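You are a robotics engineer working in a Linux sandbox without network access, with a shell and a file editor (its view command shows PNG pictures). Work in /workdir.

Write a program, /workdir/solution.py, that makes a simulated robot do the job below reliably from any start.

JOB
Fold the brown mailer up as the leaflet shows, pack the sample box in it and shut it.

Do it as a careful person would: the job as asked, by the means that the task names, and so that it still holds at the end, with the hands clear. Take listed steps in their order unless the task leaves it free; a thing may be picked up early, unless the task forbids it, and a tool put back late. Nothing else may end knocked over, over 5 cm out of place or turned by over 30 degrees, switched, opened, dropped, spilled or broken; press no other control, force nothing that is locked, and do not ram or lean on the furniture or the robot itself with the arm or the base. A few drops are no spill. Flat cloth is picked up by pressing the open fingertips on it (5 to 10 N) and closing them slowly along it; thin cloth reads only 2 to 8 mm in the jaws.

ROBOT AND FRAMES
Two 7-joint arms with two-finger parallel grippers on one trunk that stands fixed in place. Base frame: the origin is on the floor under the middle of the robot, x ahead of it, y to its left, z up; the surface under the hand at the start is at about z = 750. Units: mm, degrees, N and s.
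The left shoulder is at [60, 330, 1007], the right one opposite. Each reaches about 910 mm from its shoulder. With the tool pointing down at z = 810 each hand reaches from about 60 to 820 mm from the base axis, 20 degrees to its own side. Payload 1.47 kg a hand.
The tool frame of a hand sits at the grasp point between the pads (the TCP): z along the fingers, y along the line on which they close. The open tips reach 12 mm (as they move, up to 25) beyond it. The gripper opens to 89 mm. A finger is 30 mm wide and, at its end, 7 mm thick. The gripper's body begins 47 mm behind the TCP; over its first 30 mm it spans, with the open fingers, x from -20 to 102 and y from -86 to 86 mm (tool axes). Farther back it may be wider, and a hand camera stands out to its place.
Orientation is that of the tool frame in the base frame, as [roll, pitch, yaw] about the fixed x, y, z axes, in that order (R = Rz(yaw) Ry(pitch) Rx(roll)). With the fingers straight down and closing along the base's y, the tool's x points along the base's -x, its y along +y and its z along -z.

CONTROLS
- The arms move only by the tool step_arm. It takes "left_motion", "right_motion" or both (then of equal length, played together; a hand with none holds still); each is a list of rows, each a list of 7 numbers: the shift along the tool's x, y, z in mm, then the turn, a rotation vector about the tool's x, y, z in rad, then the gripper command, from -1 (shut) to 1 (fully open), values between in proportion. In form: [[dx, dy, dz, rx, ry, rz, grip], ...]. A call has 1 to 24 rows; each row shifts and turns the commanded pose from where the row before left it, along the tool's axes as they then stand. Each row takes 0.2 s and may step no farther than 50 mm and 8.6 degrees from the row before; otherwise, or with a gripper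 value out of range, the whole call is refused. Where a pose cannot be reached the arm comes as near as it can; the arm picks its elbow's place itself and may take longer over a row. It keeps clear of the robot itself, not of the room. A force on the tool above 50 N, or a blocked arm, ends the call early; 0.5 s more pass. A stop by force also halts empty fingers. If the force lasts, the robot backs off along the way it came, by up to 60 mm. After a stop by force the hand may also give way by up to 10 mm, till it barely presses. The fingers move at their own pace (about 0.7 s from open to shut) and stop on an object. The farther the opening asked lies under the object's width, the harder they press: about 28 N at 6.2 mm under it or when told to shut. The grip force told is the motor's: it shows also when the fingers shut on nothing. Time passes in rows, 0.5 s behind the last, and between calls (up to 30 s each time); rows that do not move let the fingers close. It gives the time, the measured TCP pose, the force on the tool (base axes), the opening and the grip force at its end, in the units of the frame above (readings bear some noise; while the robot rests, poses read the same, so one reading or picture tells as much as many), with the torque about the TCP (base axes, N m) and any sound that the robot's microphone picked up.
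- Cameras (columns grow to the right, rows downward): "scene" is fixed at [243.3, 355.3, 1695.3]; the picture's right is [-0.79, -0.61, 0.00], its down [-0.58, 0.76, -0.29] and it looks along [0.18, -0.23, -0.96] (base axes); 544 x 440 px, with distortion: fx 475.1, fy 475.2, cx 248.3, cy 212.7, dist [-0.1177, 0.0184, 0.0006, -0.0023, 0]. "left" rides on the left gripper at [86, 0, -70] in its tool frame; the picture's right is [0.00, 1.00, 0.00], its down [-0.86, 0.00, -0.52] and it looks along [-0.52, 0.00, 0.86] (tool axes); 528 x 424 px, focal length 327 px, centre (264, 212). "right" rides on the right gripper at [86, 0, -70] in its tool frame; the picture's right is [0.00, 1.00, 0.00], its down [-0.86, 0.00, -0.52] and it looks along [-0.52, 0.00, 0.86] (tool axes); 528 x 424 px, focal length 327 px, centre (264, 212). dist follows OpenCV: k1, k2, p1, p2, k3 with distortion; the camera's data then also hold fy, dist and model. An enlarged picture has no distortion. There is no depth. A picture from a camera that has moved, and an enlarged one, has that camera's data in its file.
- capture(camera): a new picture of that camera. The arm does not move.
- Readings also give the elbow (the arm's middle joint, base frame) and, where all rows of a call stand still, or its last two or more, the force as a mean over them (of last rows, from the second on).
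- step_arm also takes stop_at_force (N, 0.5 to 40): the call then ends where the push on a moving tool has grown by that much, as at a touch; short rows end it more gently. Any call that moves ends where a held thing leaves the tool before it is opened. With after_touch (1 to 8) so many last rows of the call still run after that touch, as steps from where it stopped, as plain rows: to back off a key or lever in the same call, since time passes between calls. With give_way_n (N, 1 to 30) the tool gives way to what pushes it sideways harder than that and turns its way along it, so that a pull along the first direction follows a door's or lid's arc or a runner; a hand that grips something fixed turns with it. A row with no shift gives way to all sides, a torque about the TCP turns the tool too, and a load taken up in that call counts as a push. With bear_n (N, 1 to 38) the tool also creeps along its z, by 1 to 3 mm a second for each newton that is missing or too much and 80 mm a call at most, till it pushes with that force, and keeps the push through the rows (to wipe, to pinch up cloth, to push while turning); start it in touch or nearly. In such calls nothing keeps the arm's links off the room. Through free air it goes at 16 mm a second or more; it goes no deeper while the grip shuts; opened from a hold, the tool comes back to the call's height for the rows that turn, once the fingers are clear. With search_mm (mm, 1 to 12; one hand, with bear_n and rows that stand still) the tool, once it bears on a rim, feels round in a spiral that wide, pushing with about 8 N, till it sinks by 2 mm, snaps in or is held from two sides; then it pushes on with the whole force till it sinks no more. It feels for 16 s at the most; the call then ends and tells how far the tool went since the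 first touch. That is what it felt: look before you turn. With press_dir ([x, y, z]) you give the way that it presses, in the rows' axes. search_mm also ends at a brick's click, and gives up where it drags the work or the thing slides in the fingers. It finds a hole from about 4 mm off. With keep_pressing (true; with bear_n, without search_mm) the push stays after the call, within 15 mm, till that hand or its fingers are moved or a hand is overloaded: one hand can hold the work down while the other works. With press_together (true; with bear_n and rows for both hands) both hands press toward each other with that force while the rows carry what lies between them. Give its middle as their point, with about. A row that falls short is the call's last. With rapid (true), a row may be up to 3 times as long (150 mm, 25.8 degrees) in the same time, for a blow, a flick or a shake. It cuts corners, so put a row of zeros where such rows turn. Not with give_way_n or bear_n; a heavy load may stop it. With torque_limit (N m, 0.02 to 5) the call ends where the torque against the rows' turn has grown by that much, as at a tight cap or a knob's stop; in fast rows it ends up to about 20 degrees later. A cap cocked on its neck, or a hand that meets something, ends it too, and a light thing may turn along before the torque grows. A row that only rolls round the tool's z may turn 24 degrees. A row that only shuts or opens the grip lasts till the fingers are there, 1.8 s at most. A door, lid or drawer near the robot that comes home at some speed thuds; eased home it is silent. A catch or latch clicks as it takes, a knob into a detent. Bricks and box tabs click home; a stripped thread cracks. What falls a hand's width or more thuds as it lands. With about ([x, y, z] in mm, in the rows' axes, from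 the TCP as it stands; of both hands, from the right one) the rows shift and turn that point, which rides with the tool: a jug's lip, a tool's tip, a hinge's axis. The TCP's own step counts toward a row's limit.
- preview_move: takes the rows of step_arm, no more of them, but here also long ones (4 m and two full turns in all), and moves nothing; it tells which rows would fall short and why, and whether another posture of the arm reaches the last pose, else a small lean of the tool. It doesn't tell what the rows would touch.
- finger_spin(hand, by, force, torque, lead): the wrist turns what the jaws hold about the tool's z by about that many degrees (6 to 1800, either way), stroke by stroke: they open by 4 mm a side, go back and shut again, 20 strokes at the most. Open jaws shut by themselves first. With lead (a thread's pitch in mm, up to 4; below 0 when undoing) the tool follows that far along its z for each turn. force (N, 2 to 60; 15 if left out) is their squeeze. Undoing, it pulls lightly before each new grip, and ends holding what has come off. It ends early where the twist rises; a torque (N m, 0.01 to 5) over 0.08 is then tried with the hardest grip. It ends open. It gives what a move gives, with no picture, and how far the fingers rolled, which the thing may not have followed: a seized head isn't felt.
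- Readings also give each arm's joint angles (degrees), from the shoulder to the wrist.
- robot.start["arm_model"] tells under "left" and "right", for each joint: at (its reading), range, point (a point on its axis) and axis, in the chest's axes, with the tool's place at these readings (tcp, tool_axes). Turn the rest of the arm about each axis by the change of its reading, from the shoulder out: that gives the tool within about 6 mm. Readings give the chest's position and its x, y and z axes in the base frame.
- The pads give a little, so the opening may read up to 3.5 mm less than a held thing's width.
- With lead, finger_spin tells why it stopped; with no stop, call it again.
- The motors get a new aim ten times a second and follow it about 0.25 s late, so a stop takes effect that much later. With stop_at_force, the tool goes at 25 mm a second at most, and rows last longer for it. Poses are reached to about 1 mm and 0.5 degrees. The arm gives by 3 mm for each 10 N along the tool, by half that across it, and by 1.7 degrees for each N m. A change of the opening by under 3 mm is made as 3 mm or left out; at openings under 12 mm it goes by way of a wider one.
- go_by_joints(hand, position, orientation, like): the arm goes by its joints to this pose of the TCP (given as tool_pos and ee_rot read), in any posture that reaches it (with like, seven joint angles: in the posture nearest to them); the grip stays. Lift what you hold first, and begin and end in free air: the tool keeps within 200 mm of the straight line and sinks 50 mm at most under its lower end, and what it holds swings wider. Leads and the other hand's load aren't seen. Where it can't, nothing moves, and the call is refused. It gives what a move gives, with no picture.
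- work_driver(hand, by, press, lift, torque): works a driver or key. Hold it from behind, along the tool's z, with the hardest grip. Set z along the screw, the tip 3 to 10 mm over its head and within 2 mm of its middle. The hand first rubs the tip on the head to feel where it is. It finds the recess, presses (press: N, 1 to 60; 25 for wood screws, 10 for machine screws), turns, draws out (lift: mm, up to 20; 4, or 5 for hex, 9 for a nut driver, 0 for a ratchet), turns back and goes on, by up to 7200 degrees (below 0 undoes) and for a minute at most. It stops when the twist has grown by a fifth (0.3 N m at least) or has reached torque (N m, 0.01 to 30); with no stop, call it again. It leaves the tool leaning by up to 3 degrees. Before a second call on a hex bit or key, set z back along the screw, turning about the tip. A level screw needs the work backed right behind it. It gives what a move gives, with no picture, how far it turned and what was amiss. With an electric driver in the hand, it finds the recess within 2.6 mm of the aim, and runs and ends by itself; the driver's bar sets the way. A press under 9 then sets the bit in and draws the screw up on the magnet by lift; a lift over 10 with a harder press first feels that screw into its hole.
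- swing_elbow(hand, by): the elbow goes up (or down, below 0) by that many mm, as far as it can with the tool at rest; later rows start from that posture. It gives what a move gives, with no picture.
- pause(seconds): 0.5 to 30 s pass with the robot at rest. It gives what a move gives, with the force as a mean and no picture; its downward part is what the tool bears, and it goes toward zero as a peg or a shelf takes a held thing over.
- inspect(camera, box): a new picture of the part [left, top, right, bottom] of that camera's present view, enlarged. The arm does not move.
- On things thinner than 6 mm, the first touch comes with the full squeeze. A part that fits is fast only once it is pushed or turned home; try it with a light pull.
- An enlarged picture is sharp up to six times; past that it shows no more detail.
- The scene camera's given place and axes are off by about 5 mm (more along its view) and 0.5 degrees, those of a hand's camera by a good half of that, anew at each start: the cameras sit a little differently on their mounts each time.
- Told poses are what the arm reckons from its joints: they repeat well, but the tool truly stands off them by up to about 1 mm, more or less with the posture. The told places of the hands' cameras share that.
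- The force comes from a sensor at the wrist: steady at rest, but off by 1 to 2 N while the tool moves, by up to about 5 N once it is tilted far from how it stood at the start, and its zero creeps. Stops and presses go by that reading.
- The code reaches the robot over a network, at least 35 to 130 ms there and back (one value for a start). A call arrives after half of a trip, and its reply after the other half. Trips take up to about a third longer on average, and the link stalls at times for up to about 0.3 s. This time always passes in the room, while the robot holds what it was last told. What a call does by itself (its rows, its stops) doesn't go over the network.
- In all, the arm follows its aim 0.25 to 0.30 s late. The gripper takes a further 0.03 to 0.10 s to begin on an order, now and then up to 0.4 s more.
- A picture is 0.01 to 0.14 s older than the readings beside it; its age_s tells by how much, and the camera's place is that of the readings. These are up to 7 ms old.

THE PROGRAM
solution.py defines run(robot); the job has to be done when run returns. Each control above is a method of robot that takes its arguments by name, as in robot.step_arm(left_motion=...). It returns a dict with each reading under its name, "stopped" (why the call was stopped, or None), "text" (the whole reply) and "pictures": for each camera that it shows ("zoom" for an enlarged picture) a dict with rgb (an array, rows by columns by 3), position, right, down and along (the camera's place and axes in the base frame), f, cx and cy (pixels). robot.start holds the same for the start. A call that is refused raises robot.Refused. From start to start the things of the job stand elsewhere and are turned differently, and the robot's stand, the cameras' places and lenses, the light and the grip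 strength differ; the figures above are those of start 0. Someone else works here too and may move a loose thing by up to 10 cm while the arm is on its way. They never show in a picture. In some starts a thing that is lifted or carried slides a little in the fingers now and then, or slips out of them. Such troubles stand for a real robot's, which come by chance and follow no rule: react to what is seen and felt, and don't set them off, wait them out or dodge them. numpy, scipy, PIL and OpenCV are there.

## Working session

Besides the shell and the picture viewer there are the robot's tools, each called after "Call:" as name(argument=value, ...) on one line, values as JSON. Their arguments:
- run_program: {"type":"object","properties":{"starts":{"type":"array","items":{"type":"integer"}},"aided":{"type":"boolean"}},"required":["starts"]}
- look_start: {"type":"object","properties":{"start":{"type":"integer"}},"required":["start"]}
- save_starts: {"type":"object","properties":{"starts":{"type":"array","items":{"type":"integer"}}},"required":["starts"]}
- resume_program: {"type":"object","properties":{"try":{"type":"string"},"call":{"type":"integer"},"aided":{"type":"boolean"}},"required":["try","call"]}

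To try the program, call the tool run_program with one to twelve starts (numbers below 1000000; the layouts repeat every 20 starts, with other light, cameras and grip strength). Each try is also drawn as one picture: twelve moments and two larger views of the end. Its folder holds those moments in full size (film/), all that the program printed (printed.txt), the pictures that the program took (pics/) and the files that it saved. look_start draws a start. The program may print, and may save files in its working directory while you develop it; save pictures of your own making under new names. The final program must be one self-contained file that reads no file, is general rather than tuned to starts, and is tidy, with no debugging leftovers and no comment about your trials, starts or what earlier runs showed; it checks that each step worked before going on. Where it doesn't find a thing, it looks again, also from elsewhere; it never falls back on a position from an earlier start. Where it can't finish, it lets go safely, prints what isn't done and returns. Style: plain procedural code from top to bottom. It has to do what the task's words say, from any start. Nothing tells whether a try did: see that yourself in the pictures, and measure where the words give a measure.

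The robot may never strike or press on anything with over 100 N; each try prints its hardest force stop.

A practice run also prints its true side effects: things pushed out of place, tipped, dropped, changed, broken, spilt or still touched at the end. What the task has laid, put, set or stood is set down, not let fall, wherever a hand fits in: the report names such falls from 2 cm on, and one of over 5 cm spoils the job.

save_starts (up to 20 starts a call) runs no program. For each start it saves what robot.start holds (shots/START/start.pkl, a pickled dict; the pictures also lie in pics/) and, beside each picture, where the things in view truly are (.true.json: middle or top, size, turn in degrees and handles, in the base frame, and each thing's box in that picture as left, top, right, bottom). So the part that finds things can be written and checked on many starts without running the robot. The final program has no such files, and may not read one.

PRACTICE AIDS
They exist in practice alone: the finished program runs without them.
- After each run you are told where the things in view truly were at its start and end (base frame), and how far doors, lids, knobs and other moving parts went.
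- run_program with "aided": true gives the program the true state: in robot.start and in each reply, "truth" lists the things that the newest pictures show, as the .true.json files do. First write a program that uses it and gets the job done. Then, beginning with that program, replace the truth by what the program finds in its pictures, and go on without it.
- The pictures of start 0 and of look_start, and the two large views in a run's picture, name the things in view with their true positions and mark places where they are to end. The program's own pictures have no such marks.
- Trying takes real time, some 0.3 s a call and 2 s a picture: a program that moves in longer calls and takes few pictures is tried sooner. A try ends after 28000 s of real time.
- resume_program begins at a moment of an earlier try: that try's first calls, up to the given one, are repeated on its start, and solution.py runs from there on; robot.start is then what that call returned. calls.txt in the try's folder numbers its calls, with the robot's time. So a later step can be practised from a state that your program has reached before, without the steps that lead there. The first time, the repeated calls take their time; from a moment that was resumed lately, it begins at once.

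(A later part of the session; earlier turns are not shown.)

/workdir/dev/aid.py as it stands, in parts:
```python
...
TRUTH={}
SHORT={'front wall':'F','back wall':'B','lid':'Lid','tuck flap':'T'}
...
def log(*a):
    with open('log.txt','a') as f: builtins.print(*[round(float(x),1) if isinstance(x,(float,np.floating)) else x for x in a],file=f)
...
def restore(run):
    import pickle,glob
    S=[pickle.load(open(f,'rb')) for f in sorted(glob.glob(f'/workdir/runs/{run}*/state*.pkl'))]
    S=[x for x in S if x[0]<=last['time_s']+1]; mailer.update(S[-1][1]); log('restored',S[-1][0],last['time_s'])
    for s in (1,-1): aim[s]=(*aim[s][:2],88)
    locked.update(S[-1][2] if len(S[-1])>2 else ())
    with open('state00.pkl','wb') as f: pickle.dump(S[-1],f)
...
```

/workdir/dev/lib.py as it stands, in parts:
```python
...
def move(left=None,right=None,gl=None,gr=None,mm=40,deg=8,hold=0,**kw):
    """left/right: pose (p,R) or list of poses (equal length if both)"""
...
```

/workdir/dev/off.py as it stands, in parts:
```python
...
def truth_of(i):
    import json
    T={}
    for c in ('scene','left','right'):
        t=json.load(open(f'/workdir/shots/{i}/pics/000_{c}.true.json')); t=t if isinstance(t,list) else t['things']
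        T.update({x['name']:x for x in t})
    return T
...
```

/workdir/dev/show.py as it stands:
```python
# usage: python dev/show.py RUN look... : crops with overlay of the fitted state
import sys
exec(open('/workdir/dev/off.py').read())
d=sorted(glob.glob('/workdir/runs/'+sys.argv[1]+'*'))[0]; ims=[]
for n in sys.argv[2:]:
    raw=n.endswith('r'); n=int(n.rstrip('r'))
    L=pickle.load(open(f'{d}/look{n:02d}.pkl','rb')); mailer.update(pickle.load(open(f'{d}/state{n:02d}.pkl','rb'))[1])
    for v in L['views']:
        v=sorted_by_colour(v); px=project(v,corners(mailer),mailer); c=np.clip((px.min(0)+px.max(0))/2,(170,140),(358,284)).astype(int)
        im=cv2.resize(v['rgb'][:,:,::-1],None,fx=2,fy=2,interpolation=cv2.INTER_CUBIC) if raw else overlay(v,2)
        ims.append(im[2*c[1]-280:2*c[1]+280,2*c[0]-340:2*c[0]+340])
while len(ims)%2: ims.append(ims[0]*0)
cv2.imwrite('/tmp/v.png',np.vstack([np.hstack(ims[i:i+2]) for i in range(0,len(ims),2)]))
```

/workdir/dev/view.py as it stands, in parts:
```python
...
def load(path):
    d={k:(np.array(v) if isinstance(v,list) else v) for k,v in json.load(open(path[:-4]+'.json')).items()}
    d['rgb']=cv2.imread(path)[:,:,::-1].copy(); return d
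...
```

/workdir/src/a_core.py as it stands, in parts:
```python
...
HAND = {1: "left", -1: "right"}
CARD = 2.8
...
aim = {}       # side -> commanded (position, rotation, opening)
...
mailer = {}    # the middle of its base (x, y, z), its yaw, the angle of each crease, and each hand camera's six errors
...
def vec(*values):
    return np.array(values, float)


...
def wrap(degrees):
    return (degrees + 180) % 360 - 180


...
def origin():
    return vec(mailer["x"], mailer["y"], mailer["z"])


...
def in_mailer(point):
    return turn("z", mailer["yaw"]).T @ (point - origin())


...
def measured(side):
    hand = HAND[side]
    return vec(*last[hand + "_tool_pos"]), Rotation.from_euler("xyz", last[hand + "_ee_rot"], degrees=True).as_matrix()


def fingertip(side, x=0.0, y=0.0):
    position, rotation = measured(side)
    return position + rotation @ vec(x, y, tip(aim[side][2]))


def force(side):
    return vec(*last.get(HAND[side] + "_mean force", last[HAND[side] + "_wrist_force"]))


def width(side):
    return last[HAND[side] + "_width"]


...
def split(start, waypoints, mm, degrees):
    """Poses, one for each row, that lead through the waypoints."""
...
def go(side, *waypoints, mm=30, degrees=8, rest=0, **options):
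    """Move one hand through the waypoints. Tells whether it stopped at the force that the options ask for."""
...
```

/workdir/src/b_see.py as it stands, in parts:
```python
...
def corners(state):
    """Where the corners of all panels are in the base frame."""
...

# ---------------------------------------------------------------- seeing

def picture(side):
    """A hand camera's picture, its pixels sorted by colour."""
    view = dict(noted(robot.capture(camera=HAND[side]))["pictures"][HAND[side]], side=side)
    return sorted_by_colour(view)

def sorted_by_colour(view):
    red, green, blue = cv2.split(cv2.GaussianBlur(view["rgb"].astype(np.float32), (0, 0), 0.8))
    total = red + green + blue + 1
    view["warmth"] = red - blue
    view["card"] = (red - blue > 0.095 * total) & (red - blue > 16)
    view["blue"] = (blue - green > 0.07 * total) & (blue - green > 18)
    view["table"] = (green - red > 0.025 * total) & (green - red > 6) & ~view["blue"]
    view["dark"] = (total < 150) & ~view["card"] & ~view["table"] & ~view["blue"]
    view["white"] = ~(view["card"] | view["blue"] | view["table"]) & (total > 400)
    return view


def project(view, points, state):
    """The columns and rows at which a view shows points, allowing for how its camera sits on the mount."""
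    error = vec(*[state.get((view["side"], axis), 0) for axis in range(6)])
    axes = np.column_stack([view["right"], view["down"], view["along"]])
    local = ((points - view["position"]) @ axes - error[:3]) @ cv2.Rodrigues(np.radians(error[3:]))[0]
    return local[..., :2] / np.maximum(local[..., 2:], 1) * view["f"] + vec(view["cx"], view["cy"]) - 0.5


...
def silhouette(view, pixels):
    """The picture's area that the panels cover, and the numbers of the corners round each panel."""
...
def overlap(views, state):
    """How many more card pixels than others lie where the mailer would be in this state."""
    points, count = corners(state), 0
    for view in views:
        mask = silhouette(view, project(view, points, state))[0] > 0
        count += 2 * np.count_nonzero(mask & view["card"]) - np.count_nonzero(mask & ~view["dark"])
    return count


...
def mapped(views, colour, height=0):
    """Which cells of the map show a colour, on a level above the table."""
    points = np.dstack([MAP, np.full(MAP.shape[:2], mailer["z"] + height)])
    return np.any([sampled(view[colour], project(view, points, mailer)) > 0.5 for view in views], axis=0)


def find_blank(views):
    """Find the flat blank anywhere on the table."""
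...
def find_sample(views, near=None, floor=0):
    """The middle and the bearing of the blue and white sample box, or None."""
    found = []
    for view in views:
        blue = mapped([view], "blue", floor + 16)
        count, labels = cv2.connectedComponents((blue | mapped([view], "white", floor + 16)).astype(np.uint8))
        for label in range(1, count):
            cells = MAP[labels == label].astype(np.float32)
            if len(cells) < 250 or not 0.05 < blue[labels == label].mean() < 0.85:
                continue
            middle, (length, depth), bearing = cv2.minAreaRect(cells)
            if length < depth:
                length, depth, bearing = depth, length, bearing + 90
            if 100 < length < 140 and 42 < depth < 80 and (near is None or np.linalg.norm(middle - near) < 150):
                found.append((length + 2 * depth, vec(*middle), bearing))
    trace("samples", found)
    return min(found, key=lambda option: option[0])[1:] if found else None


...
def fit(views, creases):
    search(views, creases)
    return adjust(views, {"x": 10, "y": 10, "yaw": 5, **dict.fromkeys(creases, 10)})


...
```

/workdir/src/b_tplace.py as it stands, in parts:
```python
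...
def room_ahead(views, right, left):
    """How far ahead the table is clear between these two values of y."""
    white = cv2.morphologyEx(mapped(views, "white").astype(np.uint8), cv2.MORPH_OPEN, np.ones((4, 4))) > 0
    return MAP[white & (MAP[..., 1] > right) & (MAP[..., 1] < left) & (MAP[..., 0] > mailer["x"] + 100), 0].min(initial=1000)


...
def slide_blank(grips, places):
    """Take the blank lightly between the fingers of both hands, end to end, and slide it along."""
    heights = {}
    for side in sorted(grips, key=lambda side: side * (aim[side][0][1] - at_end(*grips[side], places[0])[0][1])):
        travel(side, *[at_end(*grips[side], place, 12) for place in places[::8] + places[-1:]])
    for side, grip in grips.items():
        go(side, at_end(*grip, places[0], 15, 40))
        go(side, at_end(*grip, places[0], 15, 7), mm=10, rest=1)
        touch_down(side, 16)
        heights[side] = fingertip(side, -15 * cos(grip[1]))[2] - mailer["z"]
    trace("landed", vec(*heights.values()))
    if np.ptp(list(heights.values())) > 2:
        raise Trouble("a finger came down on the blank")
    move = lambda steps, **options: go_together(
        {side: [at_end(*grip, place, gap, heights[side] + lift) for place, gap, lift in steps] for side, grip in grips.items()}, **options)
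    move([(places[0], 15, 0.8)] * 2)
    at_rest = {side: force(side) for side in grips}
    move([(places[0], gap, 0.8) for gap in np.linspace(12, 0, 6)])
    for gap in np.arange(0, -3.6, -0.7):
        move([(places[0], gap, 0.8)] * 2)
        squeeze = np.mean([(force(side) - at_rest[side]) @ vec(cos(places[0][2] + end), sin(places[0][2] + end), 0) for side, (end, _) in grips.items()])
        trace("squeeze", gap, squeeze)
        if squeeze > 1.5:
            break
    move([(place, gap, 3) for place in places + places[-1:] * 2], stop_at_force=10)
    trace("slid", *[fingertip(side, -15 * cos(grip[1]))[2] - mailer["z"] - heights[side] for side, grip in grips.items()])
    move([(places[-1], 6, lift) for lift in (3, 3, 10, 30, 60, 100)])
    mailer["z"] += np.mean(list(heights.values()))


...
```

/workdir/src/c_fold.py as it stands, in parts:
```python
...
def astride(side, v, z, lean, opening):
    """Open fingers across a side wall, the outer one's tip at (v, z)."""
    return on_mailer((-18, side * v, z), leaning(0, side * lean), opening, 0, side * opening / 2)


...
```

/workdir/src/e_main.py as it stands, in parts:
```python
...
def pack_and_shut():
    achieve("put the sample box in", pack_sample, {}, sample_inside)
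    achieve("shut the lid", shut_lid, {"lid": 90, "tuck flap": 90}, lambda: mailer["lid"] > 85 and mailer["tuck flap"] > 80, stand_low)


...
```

```bash
cd /workdir; sed -n 1,45p runs/058_start0/log.txt | cut -c1-130; python - <<'E'
exec(open('/workdir/dev/off.py').read())
d='/workdir/runs/058_start0'; ims=[]
for n in (1,3):
    L=pickle.load(open(f'{d}/look{n:02d}.pkl','rb')); V=[sorted_by_colour(v) for v in L['views']]
    for v in V:
        im=v['rgb'][:,:,::-1].copy(); im[v['white']]=im[v['white']]//2+np.array([0,0,127],np.uint8); ims.append(im)
cv2.imwrite('/tmp/v.png',np.vstack([np.hstack(ims[:2]),np.hstack(ims[2:])]))
E
```

```text
14s samples [(257.8246383666992, array([441.1, -57.8]), 70.55996704101562), (232.74361419677734, array([434., -58.]), 71.565048217
20s samples [(234.00855255126953, array([435.6, -59.2]), 71.56505584716797)] d-22,281,0,-3||
34s carried 51.1 d-22,281,0,-3||
42s set down [ 371.9 -408.   757.4] d-22,281,0,-3||
52s samples [(228.0, array([ 368., -410.]), 90.0)] d-22,281,0,-3||
54s blank 0.9 {'x': np.float64(400.0), 'y': np.float64(288.0), 'yaw': -4} d-22,281,0,-3||
54s look01 0 d-2.9,-3.1,0.0,0.1 
54s plan 192.0 391.0 272.0 [401.  284.   -3.1] d-3,-3,0,0||
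70s landed [0.5] d-3,-3,0,0||
74s squeeze 0.0 0.1 d-3,-3,0,0||
75s squeeze -0.7 0.0 d-3,-3,0,0||
76s squeeze -1.4 0.0 d-3,-3,0,0||
77s squeeze -2.1 0.0 d-3,-3,0,0||
78s squeeze -2.8 -0.1 d-3,-3,0,0||
79s squeeze -3.5 0.0 d-3,-3,0,0||
87s slid 3.2 d-2,-6,1,1||
98s blank 0.9 {'x': np.float64(400.0), 'y': np.float64(284.0), 'yaw': -4} d-2,-6,0,1||
98s look02 0 d-1.6,-2.5,0.5,0.5 
98s plan 192.0 391.0 436.0 [400.7 280.5  -2.5] d-2,-3,0,0||
126s landed [-0.1 -0.3] d-2,-3,0,0||
130s squeeze 0.0 -0.0 d-2,-1,-1,-1||
131s squeeze -0.7 0.0 d-2,-1,-1,-1||
132s squeeze -1.4 2.5 d-1,-1,-1,-1||L-0.2,2.5,0.1 R-0.6,-2.3,1.4
147s slid 4.1 1.0 d0,-281,0,2|lW=1|L0.4,2.8,0.0 R-0.6,-2.6,0.2
164s blank 0.9 {'x': np.float64(388.0), 'y': np.float64(0.0), 'yaw': 0} d0,-281,1,2|lW=1|
164s look03 0 d-2.1,-0.6,0.7,0.1 
164s plan 192.0 327.0 264.0 [391.1   0.6  -0.1] d-2,-1,1,0|lW=1|
197s landed [ 0.2 -0.2] d-2,-1,1,0|lW=1|
201s squeeze 0.0 0.2 d-2,-1,-0,0|lW=1|
202s squeeze -0.7 0.1 d-2,-1,-0,0|lW=1|
203s squeeze -1.4 3.2 d-2,-1,-0,0|lW=1|L0.1,3.3,0.0 R0.2,-2.7,0.2
218s slid 2.7 3.2 d-77,-2,-0,0||
240s blank 0.9 {'x': np.float64(316.0), 'y': np.float64(0.0), 'yaw': 0} d-77,-2,-0,0||
240s look04 0 d-2.5,-0.5,-0.3,0.3 
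240s plan 192.0 327.0 180.0 [316.5  -0.5  -0.3] d-2,-0,-0,0||
255s landed [-0.1] d-2,-0,-0,0||
259s squeeze 0.0 0.1 d-2,-0,-0,0||
260s squeeze -0.7 -0.0 d-2,-0,-0,0||
261s squeeze -1.4 0.0 d-2,-0,-0,0||
262s squeeze -2.1 -0.1 d-2,-0,-0,0||
264s squeeze -2.8 0.1 d-2,-0,-0,0||
264s squeeze -3.5 0.1 d-2,-0,-0,0||
272s slid 4.0 d-11,0,1,-1||
282s blank 0.9 {'x': np.float64(304.0), 'y': np.float64(0.0), 'yaw': 0} d-11,0,1,-1||
282s look05 0 d-2.4,-1.0,0.8,0.1 
```

View /tmp/v.png

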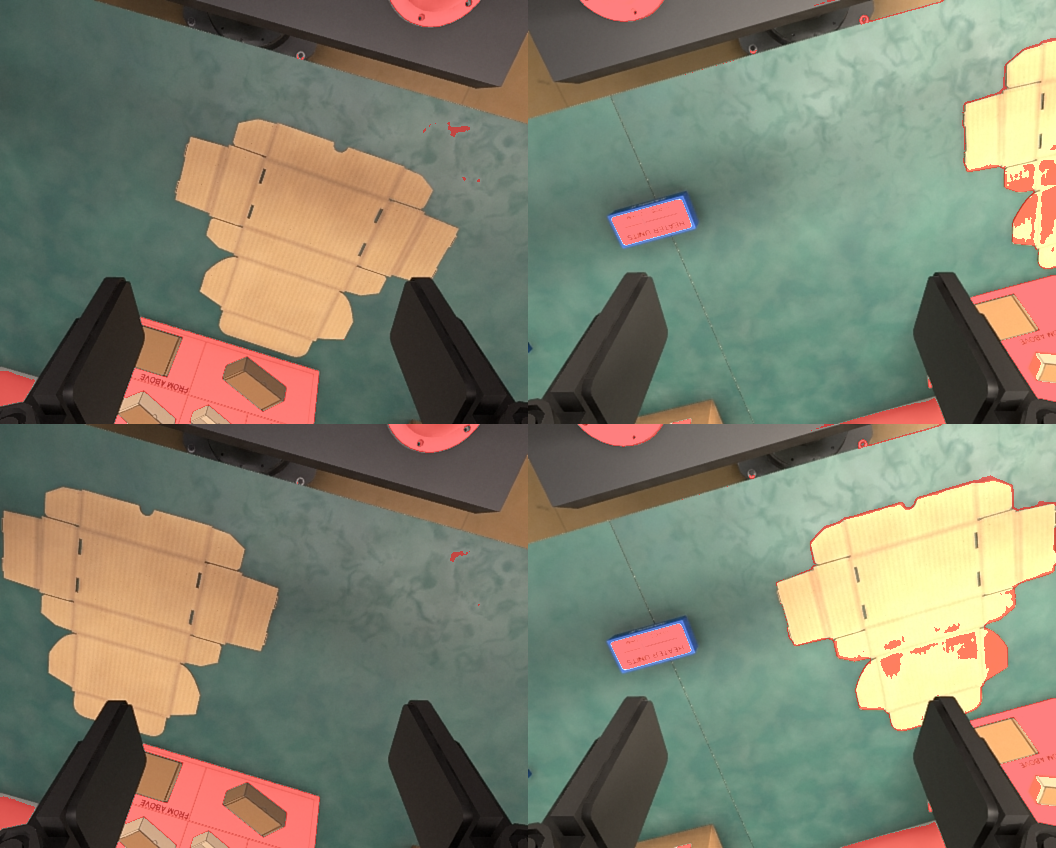

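Call:
save_starts(starts=[20,21,22,23,24,25,26,27,28,29,30,31,32,33,34,35,36,37,38,39])

```text
shots/20: start.pkl, pics/000_scene.true.json, pics/000_right.true.json, pics/000_left.true.json
shots/21: start.pkl, pics/000_scene.true.json, pics/000_right.true.json, pics/000_left.true.json
shots/22: start.pkl, pics/000_scene.true.json, pics/000_right.true.json, pics/000_left.true.json
shots/23: start.pkl, pics/000_scene.true.json, pics/000_right.true.json, pics/000_left.true.json
shots/24: start.pkl, pics/000_scene.true.json, pics/000_right.true.json, pics/000_left.true.json
shots/25: start.pkl, pics/000_scene.true.json, pics/000_right.true.json, pics/000_left.true.json
shots/26: start.pkl, pics/000_scene.true.json, pics/000_right.true.json, pics/000_left.true.json
shots/27: start.pkl, pics/000_scene.true.json, pics/000_right.true.json, pics/000_left.true.json
shots/28: start.pkl, pics/000_scene.true.json, pics/000_right.true.json, pics/000_left.true.json
shots/29: start.pkl, pics/000_scene.true.json, pics/000_right.true.json, pics/000_left.true.json
shots/30: start.pkl, pics/000_scene.true.json, pics/000_right.true.json, pics/000_left.true.json
shots/31: start.pkl, pics/000_scene.true.json, pics/000_right.true.json, pics/000_left.true.json
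shots/32: start.pkl, pics/000_scene.true.json, pics/000_right.true.json, pics/000_left.true.json
shots/33: start.pkl, pics/000_scene.true.json, pics/000_right.true.json, pics/000_left.true.json
shots/34: start.pkl, pics/000_scene.true.json, pics/000_right.true.json, pics/000_left.true.json
shots/35: start.pkl, pics/000_scene.true.json, pics/000_right.true.json, pics/000_left.true.json
shots/36: start.pkl, pics/000_scene.true.json, pics/000_right.true.json, pics/000_left.true.json
shots/37: start.pkl, pics/000_scene.true.json, pics/000_right.true.json, pics/000_left.true.json
shots/38: start.pkl, pics/000_scene.true.json, pics/000_right.true.json, pics/000_left.true.json
shots/39: start.pkl, pics/000_scene.true.json, pics/000_right.true.json, pics/000_left.true.json
```

```bash
cd /workdir; awk '$2>905 && $2<945' runs/058_start2/calls.txt | cut -c1-120; awk '$2>1345 && $2<1365' runs/058_start0/calls.txt | cut -c1-150; sed -i "s/d=sorted(glob.glob('\/workdir\/runs\/'+sys.argv\[1\]+'\*'))\[0\]/d=sorted(glob.glob('\/workdir\/runs\/'+sys.argv[1]+'*'),key=len)[0]/" dev/at dev/show.py; ls shots/20 shots/20/pics
```

```text
414 906.0 s step_arm
415 909.8 s step_arm
416 915.5 s step_arm
417 917.1 s pause
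418 918.9 s step_arm
419 920.3 s step_arm
420 921.5 s step_arm
421 924.6 s step_arm
422 926.6 s step_arm
423 928.8 s step_arm
424 930.8 s step_arm
425 932.3 s step_arm
426 934.1 s step_arm
427 935.3 s step_arm
428 938.7 s step_arm
429 940.5 s step_arm
430 941.8 s step_arm
431 943.2 s step_arm
432 944.8 s step_arm
591 1346.1 s step_arm
592 1347.7 s pause
593 1349.5 s step_arm
594 1351.0 s step_arm
595 1352.2 s step_arm
596 1356.2 s step_arm
597 1357.8 s pause
598 1359.6 s step_arm
599 1361.1 s step_arm
600 1362.2 s step_arm
601 1363.8 s step_arm
shots/20:
pics
start.pkl

shots/20/pics:
000_left.json
000_left.png
000_left.true.json
000_right.json
000_right.png
000_right.true.json
000_scene.json
000_scene.png
000_scene.true.json
```

```bash
cd /workdir; cat > dev/cols.py <<'E'
exec(open('/workdir/dev/off.py').read())
import sys
rows_=[]; ims=[]
for i in range(int(sys.argv[1]),int(sys.argv[2])):
    S=pickle.load(open(f'/workdir/shots/{i}/start.pkl','rb')); T=truth_of(i)
    t=T.get('brown mailer')
    if not t: continue
    mailer.update(x=t['centre'][0],y=t['centre'][1],yaw=t['yaw']+90)
    for side in (1,-1):
        v=sorted_by_colour(dict(S['pictures'][HAND[side]],side=side)); 
        P=corners(mailer); 
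        if ((P-v['position'])@v['along']).min()<20: m=np.zeros(v['card'].shape,bool)
        else: m=cv2.erode(silhouette(v,project(v,P,mailer))[0],np.ones((15,15)))>0
        m&=~(cv2.dilate((v['rgb'].max(2)<80).astype(np.uint8),np.ones((9,9)))>0)
        m[255:,:170]=0; m[255:,360:]=0
        r=v['rgb'].astype(float); tb=np.median(r[v['table']],0) if v['table'].any() else vec(0,0,0)
        if m.sum()>500:
            c=np.median(r[m],0); rows_.append((v['card'][m].mean(),i,side,c,(c[0]-c[2])/c.sum(),tb,(tb[1]-tb[0])/tb.sum(),(tb[2]-tb[1])/tb.sum()))
        im=v['rgb'][:,:,::-1].copy(); 
        if side==1: ims.append(cv2.resize(im,(211,170),interpolation=cv2.INTER_AREA))
np.set_printoptions(precision=0)
for r in sorted(rows_,key=lambda r:r[0])[:6]: print('%.2f'%r[0],r[1:3],r[3],'%.3f'%r[4],r[5],'%.3f %.3f'%r[6:])
for k in (4,6,7): print(k,np.percentile([r[k] for r in rows_],(0,10,50,90,100)).round(3).tolist())
while len(ims)%7: ims.append(ims[0]*0)
cv2.imwrite('/tmp/v.png',np.vstack([np.hstack(ims[i:i+7]) for i in range(0,len(ims),7)]))
E
python dev/cols.py 0 40
```

```text
0.99 (38, -1) [248. 222. 176.] 0.111 [ 86. 126. 125.] 0.119 -0.003
0.99 (21, 1) [209. 186. 139.] 0.131 [ 81. 119. 115.] 0.121 -0.013
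1.00 (11, 1) [225. 191. 145.] 0.143 [ 78. 109. 106.] 0.106 -0.010
1.00 (24, 1) [207. 165. 112.] 0.196 [ 81. 107.  94.] 0.092 -0.046
1.00 (0, -1) [254. 216. 149.] 0.170 [ 98. 129. 113.] 0.091 -0.047
1.00 (8, -1) [206. 170. 115.] 0.185 [70. 97. 85.] 0.107 -0.048
4 [0.111, 0.148, 0.184, 0.204, 0.233]
6 [0.06, 0.082, 0.096, 0.113, 0.129]
7 [-0.069, -0.052, -0.038, -0.017, 0.004]
```

View /tmp/v.png

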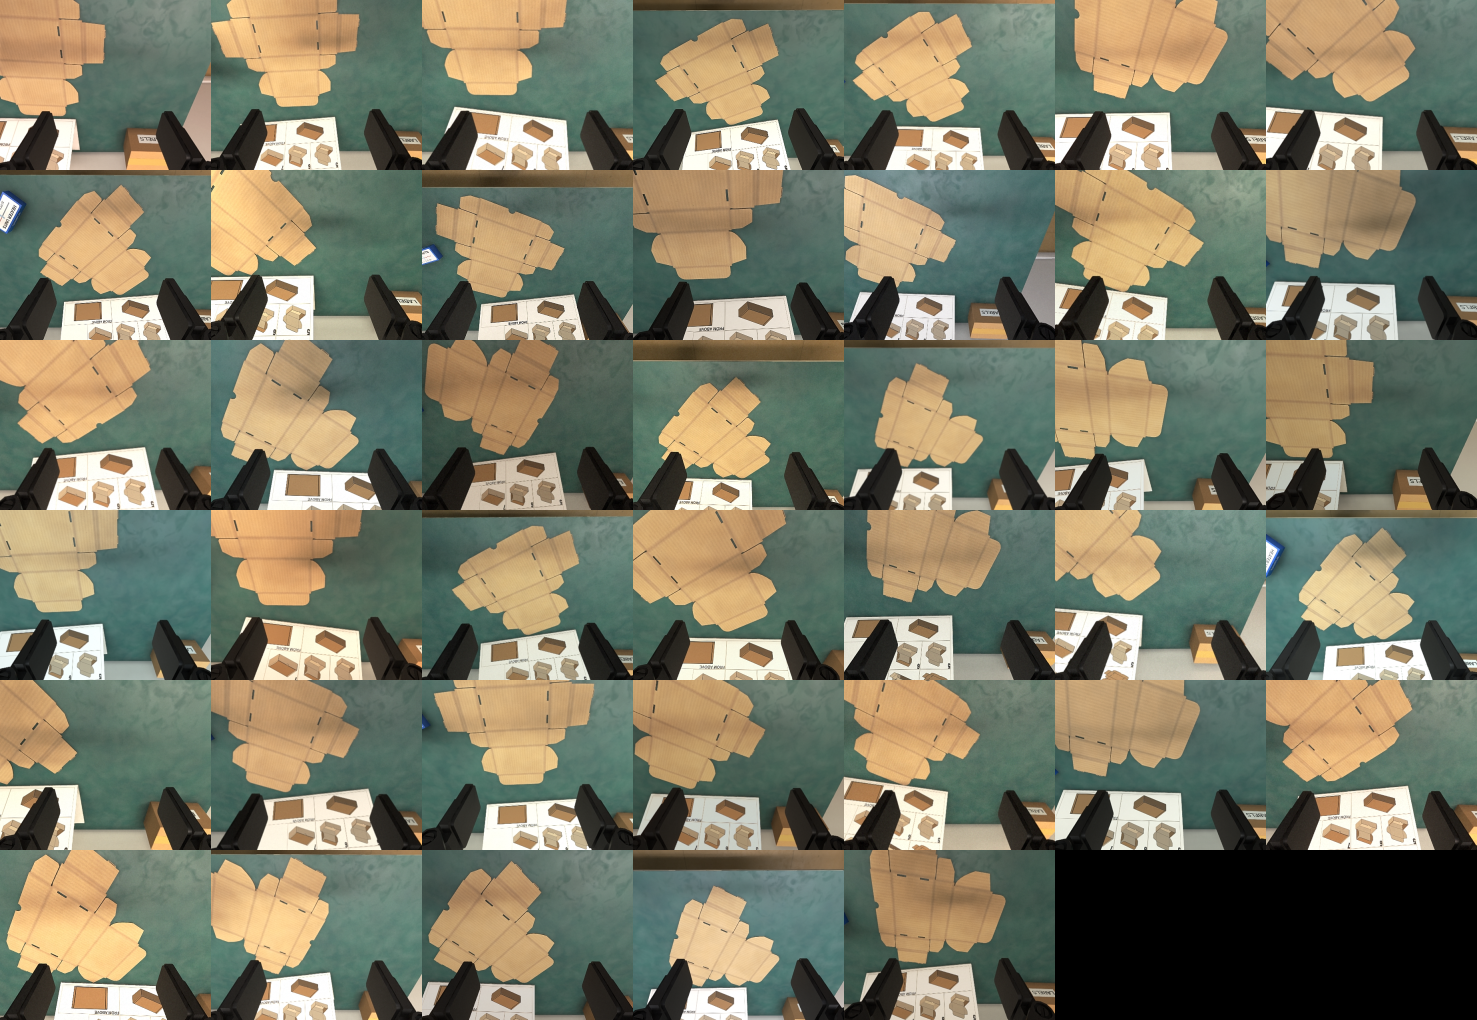

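```bash
cd /workdir; python - <<'E'
p='src/b_see.py'; s=open(p).read()
old=s[s.index('def sorted_by_colour'):s.index('def project')]
new='''def sorted_by_colour(view):
    rgb = cv2.GaussianBlur(view["rgb"].astype(np.float32), (0, 0), 0.8)
    greenish = rgb[rgb[..., 1] > rgb[..., 0] + 8]
    gains = TABLE_COLOUR / np.median(greenish, axis=0) if len(greenish) > 5000 else np.ones(3)
    red, green, blue = cv2.split(np.minimum(rgb * gains / gains.min(), 255))
    total = red + green + blue + 1
    view["warmth"] = red - blue
    view["card"] = (red - blue > 16) & ((red - blue > 0.095 * total) | (green > 245))
    view["blue"] = (blue - green > 0.07 * total) & (blue - green > 18)
    view["table"] = (green - red > 0.025 * total) & (green - red > 6) & ~view["blue"]
    view["dark"] = (total < 160) & ~view["card"] & ~view["table"] & ~view["blue"]
    view["white"] = ~(view["card"] | view["blue"] | view["table"]) & (total > 420)
    return view


'''
s=s.replace(old,new).replace('''# ---------------------------------------------------------------- seeing
''','''# ---------------------------------------------------------------- seeing

TABLE_COLOUR = vec(82, 109, 98)

''')
open(p,'w').write(s)
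E
cat > dev/classes.py <<'E'
# usage: python dev/classes.py RUNDIR:look:view ... | s:START:side
import sys
exec(open('/workdir/dev/off.py').read())
ims=[]
for a in sys.argv[1:]:
    r,n,k=a.split(':')
    v=pickle.load(open(f'/workdir/shots/{n}/start.pkl','rb'))['pictures'][k] if r=='s' else pickle.load(open(f'/workdir/runs/{r}/look{int(n):02d}.pkl','rb'))['views'][int(k)]
    v=sorted_by_colour(dict(v)); im=np.full_like(v['rgb'],128)
    for c,col in dict(card=(40,120,220),blue=(255,0,0),table=(60,120,0),dark=(0,0,0),white=(255,255,255)).items(): im[v[c]]=col
    ims.append(cv2.resize(np.hstack([v['rgb'][:,:,::-1],im]),None,fx=.48,fy=.48,interpolation=cv2.INTER_AREA))
while len(ims)%3: ims.append(ims[0]*0)
cv2.imwrite('/tmp/v.png',np.vstack([np.hstack(ims[i:i+3]) for i in range(0,len(ims),3)]))
E
python dev/classes.py 058_start0:3:0 058_start0:3:1 058_start0:22:1 058_start0:24:0 058_start0:24:1 058_start5:18:0 058_start5:18:1 058_start14:1:0 058_start14:1:1 s:38:right s:23:right s:22:right s:9:right s:12:right s:16:right
```

```text
(no output)
```

View /tmp/v.png

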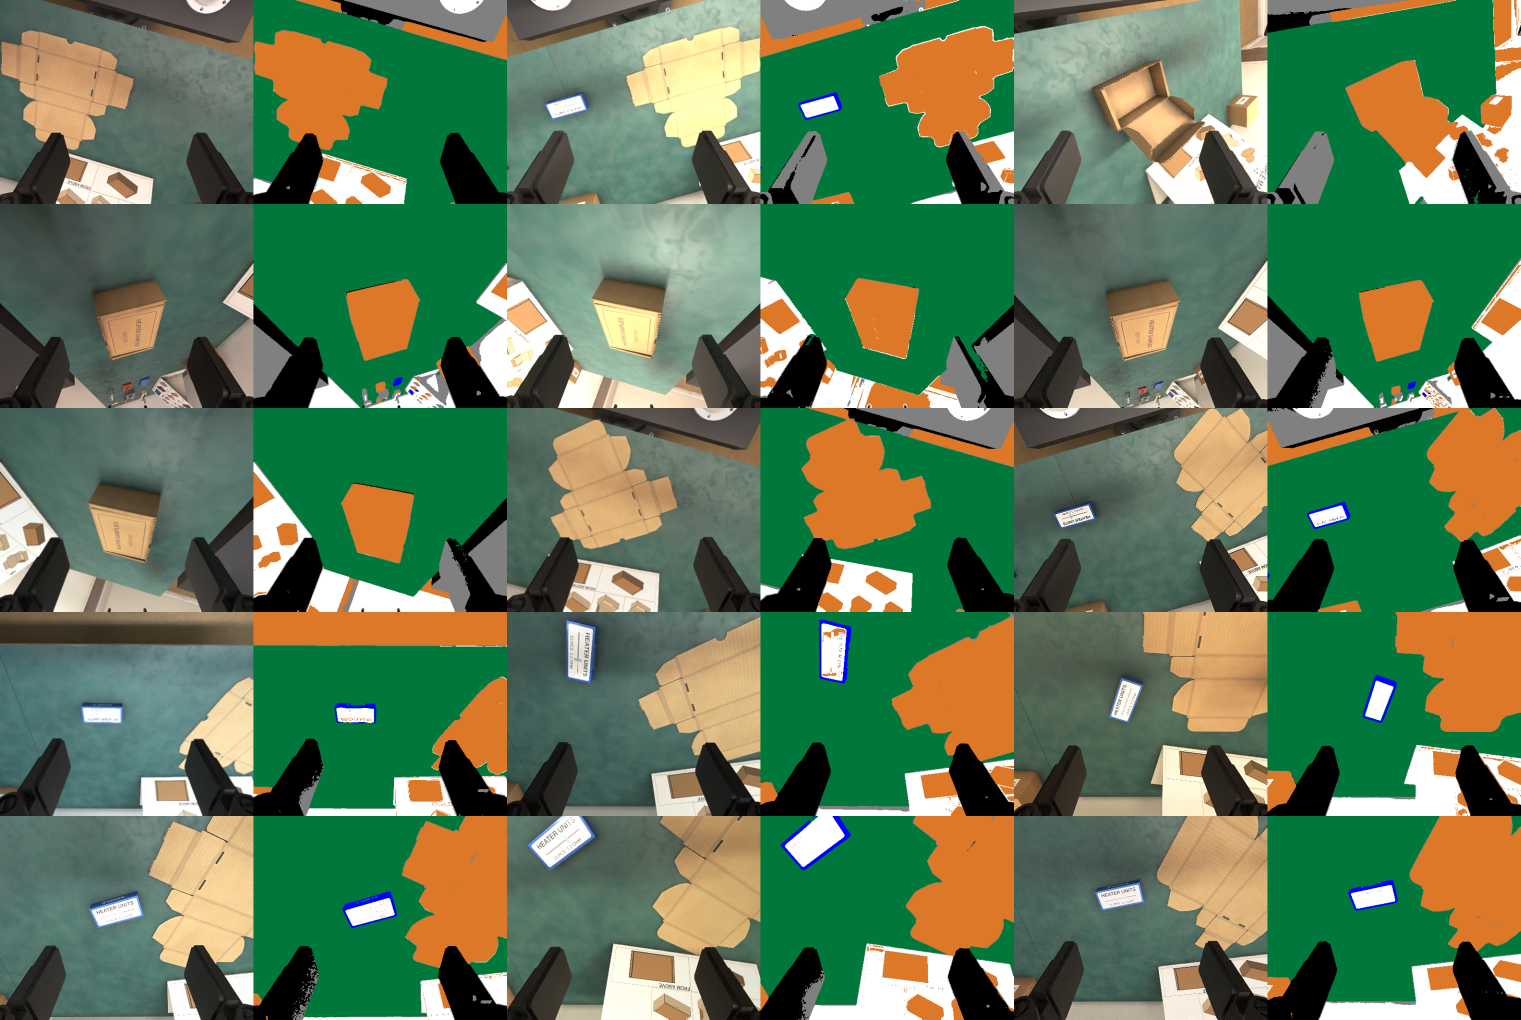

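```bash
cd /workdir; python - <<'E'
p='src/b_see.py'; s=open(p).read()
s=s.replace("gains = TABLE_COLOUR / np.median(greenish, axis=0) if","gains = (TABLE_COLOUR / np.median(greenish, axis=0)) ** 0.7 if")
s=s.replace('''    view["card"] = (red - blue > 16) & ((red - blue > 0.095 * total) | (green > 245))
''','''    view["card"] = red - blue > np.where(green > 245, 22, np.maximum(0.095 * total, 16))    # overexposed card is pale
''')
s=s.replace('''    view["dark"] = (total < 160) & ~view["card"] & ~view["table"] & ~view["blue"]
''','')
s=s.replace('''        count += 2 * np.count_nonzero(mask & view["card"]) - np.count_nonzero(mask & ~view["dark"])''','''        count += np.count_nonzero(mask & view["card"]) - np.count_nonzero(mask & (view["table"] | view["white"]))''')
s=s.replace('''            if len(cells) < 250 or not''','''            if len(cells) < 100 or cv2.contourArea(cv2.convexHull(cells)) < 4500 or not''')
open(p,'w').write(s)
p='src/b_tplace.py'; s=open(p).read()
s=s.replace('''    white = cv2.morphologyEx(mapped(views, "white").astype(np.uint8), cv2.MORPH_OPEN, np.ones((4, 4))) > 0
''','''    white = mapped(views, "white") & ~mapped(views, "table") & ~mapped(views, "card")
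    white = cv2.morphologyEx(white.astype(np.uint8), cv2.MORPH_OPEN, np.ones((4, 4))) > 0
''')
s=s.replace('''    move([(place, gap, 3) for place in places + places[-1:] * 2], stop_at_force=10)''','''    lift = 3 if len(grips) == 2 else 0.8
    move([(place, gap, lift) for place in places + places[-1:] * 2], stop_at_force=10)''').replace("[(places[-1], 6, lift) for lift in (3, 3, 10, 30, 60, 100)]","[(places[-1], 6, height) for height in (lift, lift, 10, 30, 60, 100)]")
open(p,'w').write(s)
p='src/e_main.py'; s=open(p).read()
s=s.replace('''mailer["lid"] > 85 and mailer["tuck flap"] > 80''','''min(mailer["lid"], mailer["tuck flap"]) > 80''')
open(p,'w').write(s)
p='dev/aid.py'; s=open(p).read()
s=s.replace("f'/workdir/runs/{run}*/state*.pkl'","f'/workdir/runs/{run}/state*.pkl'")
open(p,'w').write(s)
E
cat > dev/refit.py <<'E'
# usage: python dev/refit.py 'glob of run dirs' : refit all saved looks with the present code
import sys
exec(open('/workdir/dev/off.py').read())
for d in sorted(glob.glob('/workdir/runs/'+sys.argv[1])):
    out=[]
    for f in sorted(glob.glob(d+'/look*.pkl')):
        L=pickle.load(open(f,'rb')); V=[sorted_by_colour(v) for v in L['views']]; mailer.clear(); mailer.update(L['mailer']); T=L['truth']; t=T['brown mailer']
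        if L['expected'] is None:
            if len(V)==2:
                ok=find_blank(V); s=find_sample(V); out.append(f"[{ok and 'ok'} room {room_ahead(V,-150,150):.0f},{room_ahead(V,min(mailer['y'],0)-150,max(mailer['y'],0)+150):.0f}{'' if s else ' nosample'}]")
            continue
        mailer.update(L['expected']); n=fit(V,L['expected']); e=in_mailer(vec(*t['centre']))
        bad=[f"{k}={mailer[k]:.0f}/{T[k]['now']:.0f}" for k in L['expected'] if k in L['fresh'] and abs(mailer[k]-T[k]['now'])>(1.5 if k=='back wall' else 4)]
        out.append(f"{f[-6:-4]}:{e[0]:.1f},{e[1]:.1f},{wrap(t['yaw']+90-mailer['yaw']):.1f} "+' '.join(bad)+('' if L['expected'] else ' in=%s'%(find_sample(V,origin()[:2],CARD) is not None)))
    print(d[14:],' | '.join(out))
E
python dev/refit.py '058*'
dev/mk <<'E'
restore('058_start2'); aim[1]=(*measured(1),0); aim[-1]=(*measured(-1),30); side=-1
def tr(t): log(t,'w%.1f'%width(-1),*['%s=%.1f'%(SHORT[k],TRUTH[k]['now']) for k in ('right outer wall','right wall top','right inner wall') if k in TRUTH],in_mailer(fingertip(-1)),force(-1),force(1))
tr('rolled')
for k in ((100,12,0,24),(99.8,18,0,18),(99.5,24,0,12),(95,24,0,0)):
    go(side,astride(side,*k),mm=1.5,rest=2); tr(k)
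for z in (22,20,18,16,14):
    go(side,astride(side,95,z,0,0),mm=1,rest=2); tr(z)
for o in (6,12,16,30):
    go(side,astride(side,95+o/2,14,0,o),rest=3); tr(o)
E
```

```text
058_start0 [ok room 800,692] | [ok room 800,692] | [ok room 800,800] | [ok room 800,800] | [ok room 800,800] | [ok room 692,692] | [ok room 800,800] | [ok room 800,800] | [ok room 800,800] | 11:0.8,0.4,-0.7  | 12:1.4,0.4,-0.2  | 13:1.3,0.1,-0.7  | 14:1.6,-0.4,-0.5  | 15:1.3,0.0,-0.6  | 16:1.1,0.1,-0.6  | 17:0.9,-0.7,-0.7  | 18:0.9,-0.9,-0.7 right wall top=98/78 right inner wall=90/101 | 19:0.6,-0.2,0.3  | 20:1.2,-0.3,-0.7  | 21:1.3,-0.7,-0.7  | 22:0.6,0.2,0.1  | 23:0.6,0.1,0.1  in=True | 24:0.7,-1.3,0.4 
058_start14 [ok room 672,648] | [ok room 672,664] | [ok room 672,668] | [ok room 672,672] | 06:-0.4,0.0,0.6  | 07:0.2,0.8,0.5  | 08:0.1,1.2,0.7  | 09:0.3,0.8,0.8  | 10:0.3,0.8,0.8  | 11:-0.0,0.9,0.7  | 12:-0.3,-0.3,-0.1  | 13:0.3,0.3,0.8  | 14:-0.0,1.1,-0.2  | 15:-0.5,1.2,0.8  | 16:0.3,0.8,-0.1  | 17:0.3,0.9,-0.1  in=True | 18:-0.6,2.1,-0.6 lid=86/91
058_start2 [ok room 684,684] | [ok room 696,696] | 04:-0.4,-0.3,0.4  | 05:-0.1,-0.6,-0.1  | 06:0.2,-0.9,0.2  | 07:0.2,-0.8,0.2  | 08:0.2,-0.7,0.2  | 09:-0.5,-0.9,0.2  | 10:-0.6,-1.5,0.2  | 11:-0.2,-0.8,0.0 right wall top=98/70 right inner wall=90/109 | 12:-0.4,-0.9,0.0  | 13:-0.5,-0.2,0.1  | 14:-1.1,-0.6,0.0  | 15:-0.7,-0.8,-0.2  | 16:-0.7,-0.8,-0.2  in=True | 17:-2.0,-1.5,-0.1 lid=86/91
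058_start5 [ok room 664,664] | [ok room 664,664] | [ok room 664,664] | 05:0.2,0.5,-0.2  | 06:0.1,1.0,-0.3  | 07:0.7,0.5,-0.1  | 08:1.3,0.3,-0.0  | 09:1.0,0.6,-0.1  | 10:0.4,0.5,-0.1  | 11:0.1,-0.5,0.2  | 12:-0.1,-0.3,0.2 right wall top=90/70 right inner wall=90/109 | 13:0.7,-0.4,0.1  | 14:0.3,0.6,0.2  | 15:-0.1,-0.3,0.1  | 16:-0.3,0.1,0.3  | 17:-0.0,0.3,0.3  in=True | 18:-1.8,1.7,-0.2 lid=85/91
```

Call:
resume_program(try="058_start2", call=420, aided=true)

```text
start 2: the program ran to its end; ended at 944 s after 13 calls; force stops 0; side effects: pk mailer is still touched; picture: runs/060_start2/film.png
truly, at the start (base frame, mm): brown mailer middle [349.0, 30.0, 751.0], turned -91.0 degrees; sample box middle [508.0, -224.0, 763.0], turned 160.0 degrees; brown mailer inside top [353.0, 30.0, 753.0], turned -91.0 degrees; brown mailer left back ear middle [432.0, 149.0, 751.0], turned to 0.0 degrees (shut 90.0, open 0.0); brown mailer left lid wing middle [516.0, 134.0, 751.0], turned to 0.0 degrees (shut 90.0, open 0.0); brown mailer left outer wall middle [350.0, 155.0, 751.0], turned to -0.0 degrees (shut 90.0, open 0.0); brown mailer left wall top middle [351.0, 185.0, 751.0], turned to 0.0 degrees (shut 90.0, open 0.0); brown mailer left inner wall middle [351.0, 214.0, 751.0], turned to 0.0 degrees (shut 90.0, open 0.0); brown mailer back wall middle [432.0, 29.0, 751.0], turned to -0.0 degrees (shut 90.0, open 0.0); brown mailer lid middle [514.0, 28.0, 751.0], turned to -0.0 degrees (shut 90.0, open 0.0); brown mailer left front ear middle [268.0, 150.0, 751.0], turned to -0.0 degrees (shut 90.0, open 0.0); brown mailer right inner wall middle [347.0, -155.0, 751.0], turned to 0.0 degrees (shut 90.0, open 0.0); brown mailer tuck flap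 middle [591.0, 27.0, 751.0], turned to -0.0 degrees (shut 90.0, open 0.0); brown mailer right wall top middle [348.0, -125.0, 751.0], turned to 0.0 degrees (shut 90.0, open 0.0); brown mailer front wall middle [266.0, 30.0, 751.0], turned to 0.0 degrees (shut 90.0, open 0.0); brown mailer right back ear middle [430.0, -91.0, 751.0], turned to 0.0 degrees (shut 90.0, open 0.0)
truly, at the end (base frame, mm): brown mailer middle [399.0, -3.0, 751.0], turned -88.0 degrees; sample box middle [359.0, -410.0, 763.0], turned -90.0 degrees; brown mailer inside top [403.0, -2.0, 753.0], turned -88.0 degrees; brown mailer right front ear middle [370.0, -99.0, 777.0], turned to 89.6 degrees (shut 90.0, open 0.0); brown mailer right inner wall middle [402.0, -94.0, 780.0], turned to 98.3 degrees (shut 90.0, open 0.0); brown mailer right outer wall middle [402.0, -101.0, 778.0], turned to 89.5 degrees (shut 90.0, open 0.0); brown mailer right wall top middle [402.0, -98.0, 805.0], turned to 80.8 degrees (shut 90.0, open 0.0); brown mailer front wall middle [342.0, -5.0, 778.0], turned to 90.2 degrees (shut 90.0, open 0.0); brown mailer right back ear middle [434.0, -97.0, 777.0], turned to 89.5 degrees (shut 90.0, open 0.0); brown mailer left inner wall middle [395.0, 89.0, 779.0], turned to 90.7 degrees (shut 90.0, open 0.0); brown mailer back wall middle [455.0, -1.0, 778.0], turned to 89.3 degrees (shut 90.0, open 0.0); brown mailer left outer wall middle [395.0, 96.0, 778.0], turned to 89.5 degrees (shut 90.0, open 0.0); brown mailer left wall top middle [395.0, 93.0, 805.0], turned to 88.5 degrees (shut 90.0, open 0.0); brown mailer left back ear middle [427.0, 94.0, 777.0], turned to 89.5 degrees (shut 90.0, open 0.0); brown mailer right lid wing middle [460.0, -107.0, 861.0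], turned to 0.0 degrees (shut 90.0, open 0.0); brown mailer lid middle [456.0, -1.0, 859.0], turned to 0.3 degrees (shut 90.0, open 0.0)
truly, parts that move: brown mailer left back ear turns from 90 (shut) to 0 (open) degrees: 0 at the start, -61.6 to 162.4 on the way, 89.5 at the end; brown mailer left lid wing turns from 90 (shut) to 0 (open) degrees: 0 at the start, 0 to 0.5 on the way, 0.1 at the end; brown mailer left outer wall turns from 90 (shut) to 0 (open) degrees: -0 at the start, -0 to 90.7 on the way, 89.5 at the end; brown mailer left wall top turns from 90 (shut) to 0 (open) degrees: 0 at the start, -0.8 to 98.5 on the way, 88.5 at the end; brown mailer left inner wall turns from 90 (shut) to 0 (open) degrees: 0 at the start, 0 to 109.3 on the way, 90.7 at the end; brown mailer back wall turns from 90 (shut) to 0 (open) degrees: -0 at the start, -0.1 to 156.9 on the way, 89.3 at the end; brown mailer lid turns from 90 (shut) to 0 (open) degrees: -0 at the start, -4.4 to 8.7 on the way, 0.3 at the end; brown mailer left front ear turns from 90 (shut) to 0 (open) degrees: -0 at the start, -53 to 162.3 on the way, 89.5 at the end
```

```bash
cd /workdir; dev/l 150
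```

```text
runs/060_start2
restored 814.4 921.5
rolled w30.3 rO=90.4 rW=98.7 rI=55.8 [-17.9 -85.2   9.2] [ 1.1 -0.3 -0.1] [-1.1  1.6 25. ]
(100, 12, 0, 24) w25.9 rO=89.2 rW=98.0 rI=60.9 [-17.9 -87.9  11. ] [-0.3  0.8 -2.2] [-0.9  1.4 25.2]
(99.8, 18, 0, 18) w19.6 rO=89.4 rW=82.0 rI=83.6 [-17.6 -91.   17.1] [ 0.  -0.5 -3. ] [-1.   1.5 25.2]
(99.5, 24, 0, 12) w13.7 rO=89.6 rW=71.5 rI=101.3 [-18.  -93.8  22.8] [ 0.5 -2.2 -3.8] [-1.   1.6 25.3]
(95, 24, 0, 0) w9.6 rO=90.3 rW=73.9 rI=106.4 [-18.1 -95.5  23.6] [-1.1 -3.4 -1.1] [-0.9  1.5 25.2]
22 w9.6 rO=90.4 rW=73.9 rI=106.4 [-18.1 -95.6  23.6] [-2.4 -4.8  4.1] [-0.8  1.6 25.1]
20 w9.6 rO=90.4 rW=73.9 rI=106.3 [-18.  -95.5  23.5] [-3.5 -6.7  9.1] [-0.6  1.6 25. ]
18 w9.6 rO=90.4 rW=73.9 rI=106.3 [-18.  -95.5  23.5] [-3.  -6.8 13.3] [-0.6  1.6 25. ]
16 w9.6 rO=90.4 rW=74.1 rI=106.2 [-17.9 -95.4  23.5] [-4.2 -8.7 18.6] [-0.5  1.6 24.8]
14 w9.6 rO=90.4 rW=74.6 rI=105.7 [-17.8 -95.3  23.5] [ -5.4 -10.6  23.9] [-0.4  1.7 24.8]
   ~ heard: click, click
6 w9.6 rO=90.4 rW=80.6 rI=99.8 [-16.7 -95.2  18.4] [-1.1 -4.7 11.5] [-0.6  1.8 25.1]
12 w11.8 rO=89.5 rW=80.8 rI=98.3 [-18.3 -94.9  14.2] [0.2 0.3 0.2] [-0.8  1.8 25.2]
16 w15.9 rO=89.5 rW=80.8 rI=98.3 [-17.7 -94.1  14.3] [0.2 0.4 0.2] [-0.7  1.8 25.2]
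30 w30.0 rO=89.5 rW=80.8 rI=98.3 [-17.8 -95.1  13.9] [0.1 0.4 0.2] [-0.7  1.7 25.2]
```

```bash
cd /workdir; awk '$1>1345 && $1<1364' runs/058_start0/joints.txt | awk -F'|' '{print $1,"|",$4}'; grep -A4 "^1352s rolled" runs/058_start0/log.txt | cut -c1-140; ls runs/058_start0 | grep -v "look\|state"; sed -n 6,22p runs/058_start14/log.txt | cut -c1-140
```

```text
1346.1 376 15 777  |  379 -88 785 
1347.7 376 15 777  |  379 -88 785 
1349.5 376 15 776  |  379 -88 785 
1351.0 376 15 776  |  379 -88 785 
1352.2 376 15 776  |  379 -88 785 
1356.2 376 15 777  |  378 -96 797 
1357.8 376 15 777  |  378 -96 797 
1359.6 376 15 776  |  378 -96 797 
1361.1 376 16 776  |  378 -96 797 
1362.2 376 16 778  |  378 -98 797 
1363.8 376 15 778  |  378 -98 797 
1352s rolled 28.9 d1,-2,-0,0|F=90 B=88 lO=90 lW=89 lI=90 lFE=90 lBE=90 rO=90 rW=99 rI=56 rFE=94 rBE=92|L-2.3,0.7,24.7 R1.4,-1.8,-0.5
  ! stopped in row 11 (right hand): the held thing left the tool; the commanded pose is now the measured one
  ! stopped in row 3 (left hand): the force on the tool passed its limit at 50 N (the readings are from after the stop); the commanded pose 
1362s recover the right hand ran into something d1,-2,1,-1|F=90 B=88 lO=90 lW=89 lI=90 lFE=90 lBE=90 rO=90 rW=72 rI=108 rFE=90 rBE=90|L-0.9,
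1384s look18 422 d1.0,-1.0,-0.4,-0.6 F=90 B=88 lO=91/90 lW=90/89 lI=90/90 lFE=96/90 lBE=98/90 rO=89/90 rW=98/78 rI=89/101 rFE=96/90 rBE=94
calls.txt
film
film.png
joints.txt
log.txt
pics
printed.txt
solution.py
46s blank 0.9 {'x': np.float64(452.0), 'y': np.float64(140.0), 'yaw': -144} d32,137,0,-145||
46s look01 0 d1.0,2.2,-0.0,-0.6 
46s plan 196.0 383.0 408.0 [ 451.5  139.4 -144.4] d1,2,-0,-1||
72s landed [0.5 0.7] d1,2,-0,-1||
76s squeeze 0.0 0.3 d1,2,-0,-1||
77s squeeze -0.7 0.8 d1,2,1,-1||L0.6,0.8,0.0 R-0.7,-0.5,0.1
78s squeeze -1.4 2.7 d-0,2,1,-1||L2.0,1.9,-0.2 R-2.1,-1.9,0.5
97s recover the hands cannot move together d83,31,1,62||L-0.7,0.6,4.2
115s blank 0.9 {'x': np.float64(400.0), 'y': np.float64(68.0), 'yaw': -80} d83,31,1,62||
115s look02 0 d1.7,0.4,1.0,-0.2 
115s plan 196.0 383.0 416.0 [401.3  67.6 -81.8] d2,0,1,-0||
138s landed [0.7 0.4] d2,0,1,-0||
142s squeeze 0.0 -0.1 d1,1,1,-0||
143s squeeze -0.7 1.3 d1,-0,1,-0||L-0.3,1.8,0.3 R-0.1,-1.0,0.1
144s squeeze -1.4 2.9 d1,-0,1,-0||L-0.3,3.3,0.7 R0.5,-2.7,0.2
155s slid 1.5 4.2 d40,-28,1,47||L-2.9,1.9,-0.2 R2.4,-1.6,0.1
169s blank 0.9 {'x': np.float64(380.0), 'y': np.float64(28.0), 'yaw': -36} d40,-28,0,47||
```

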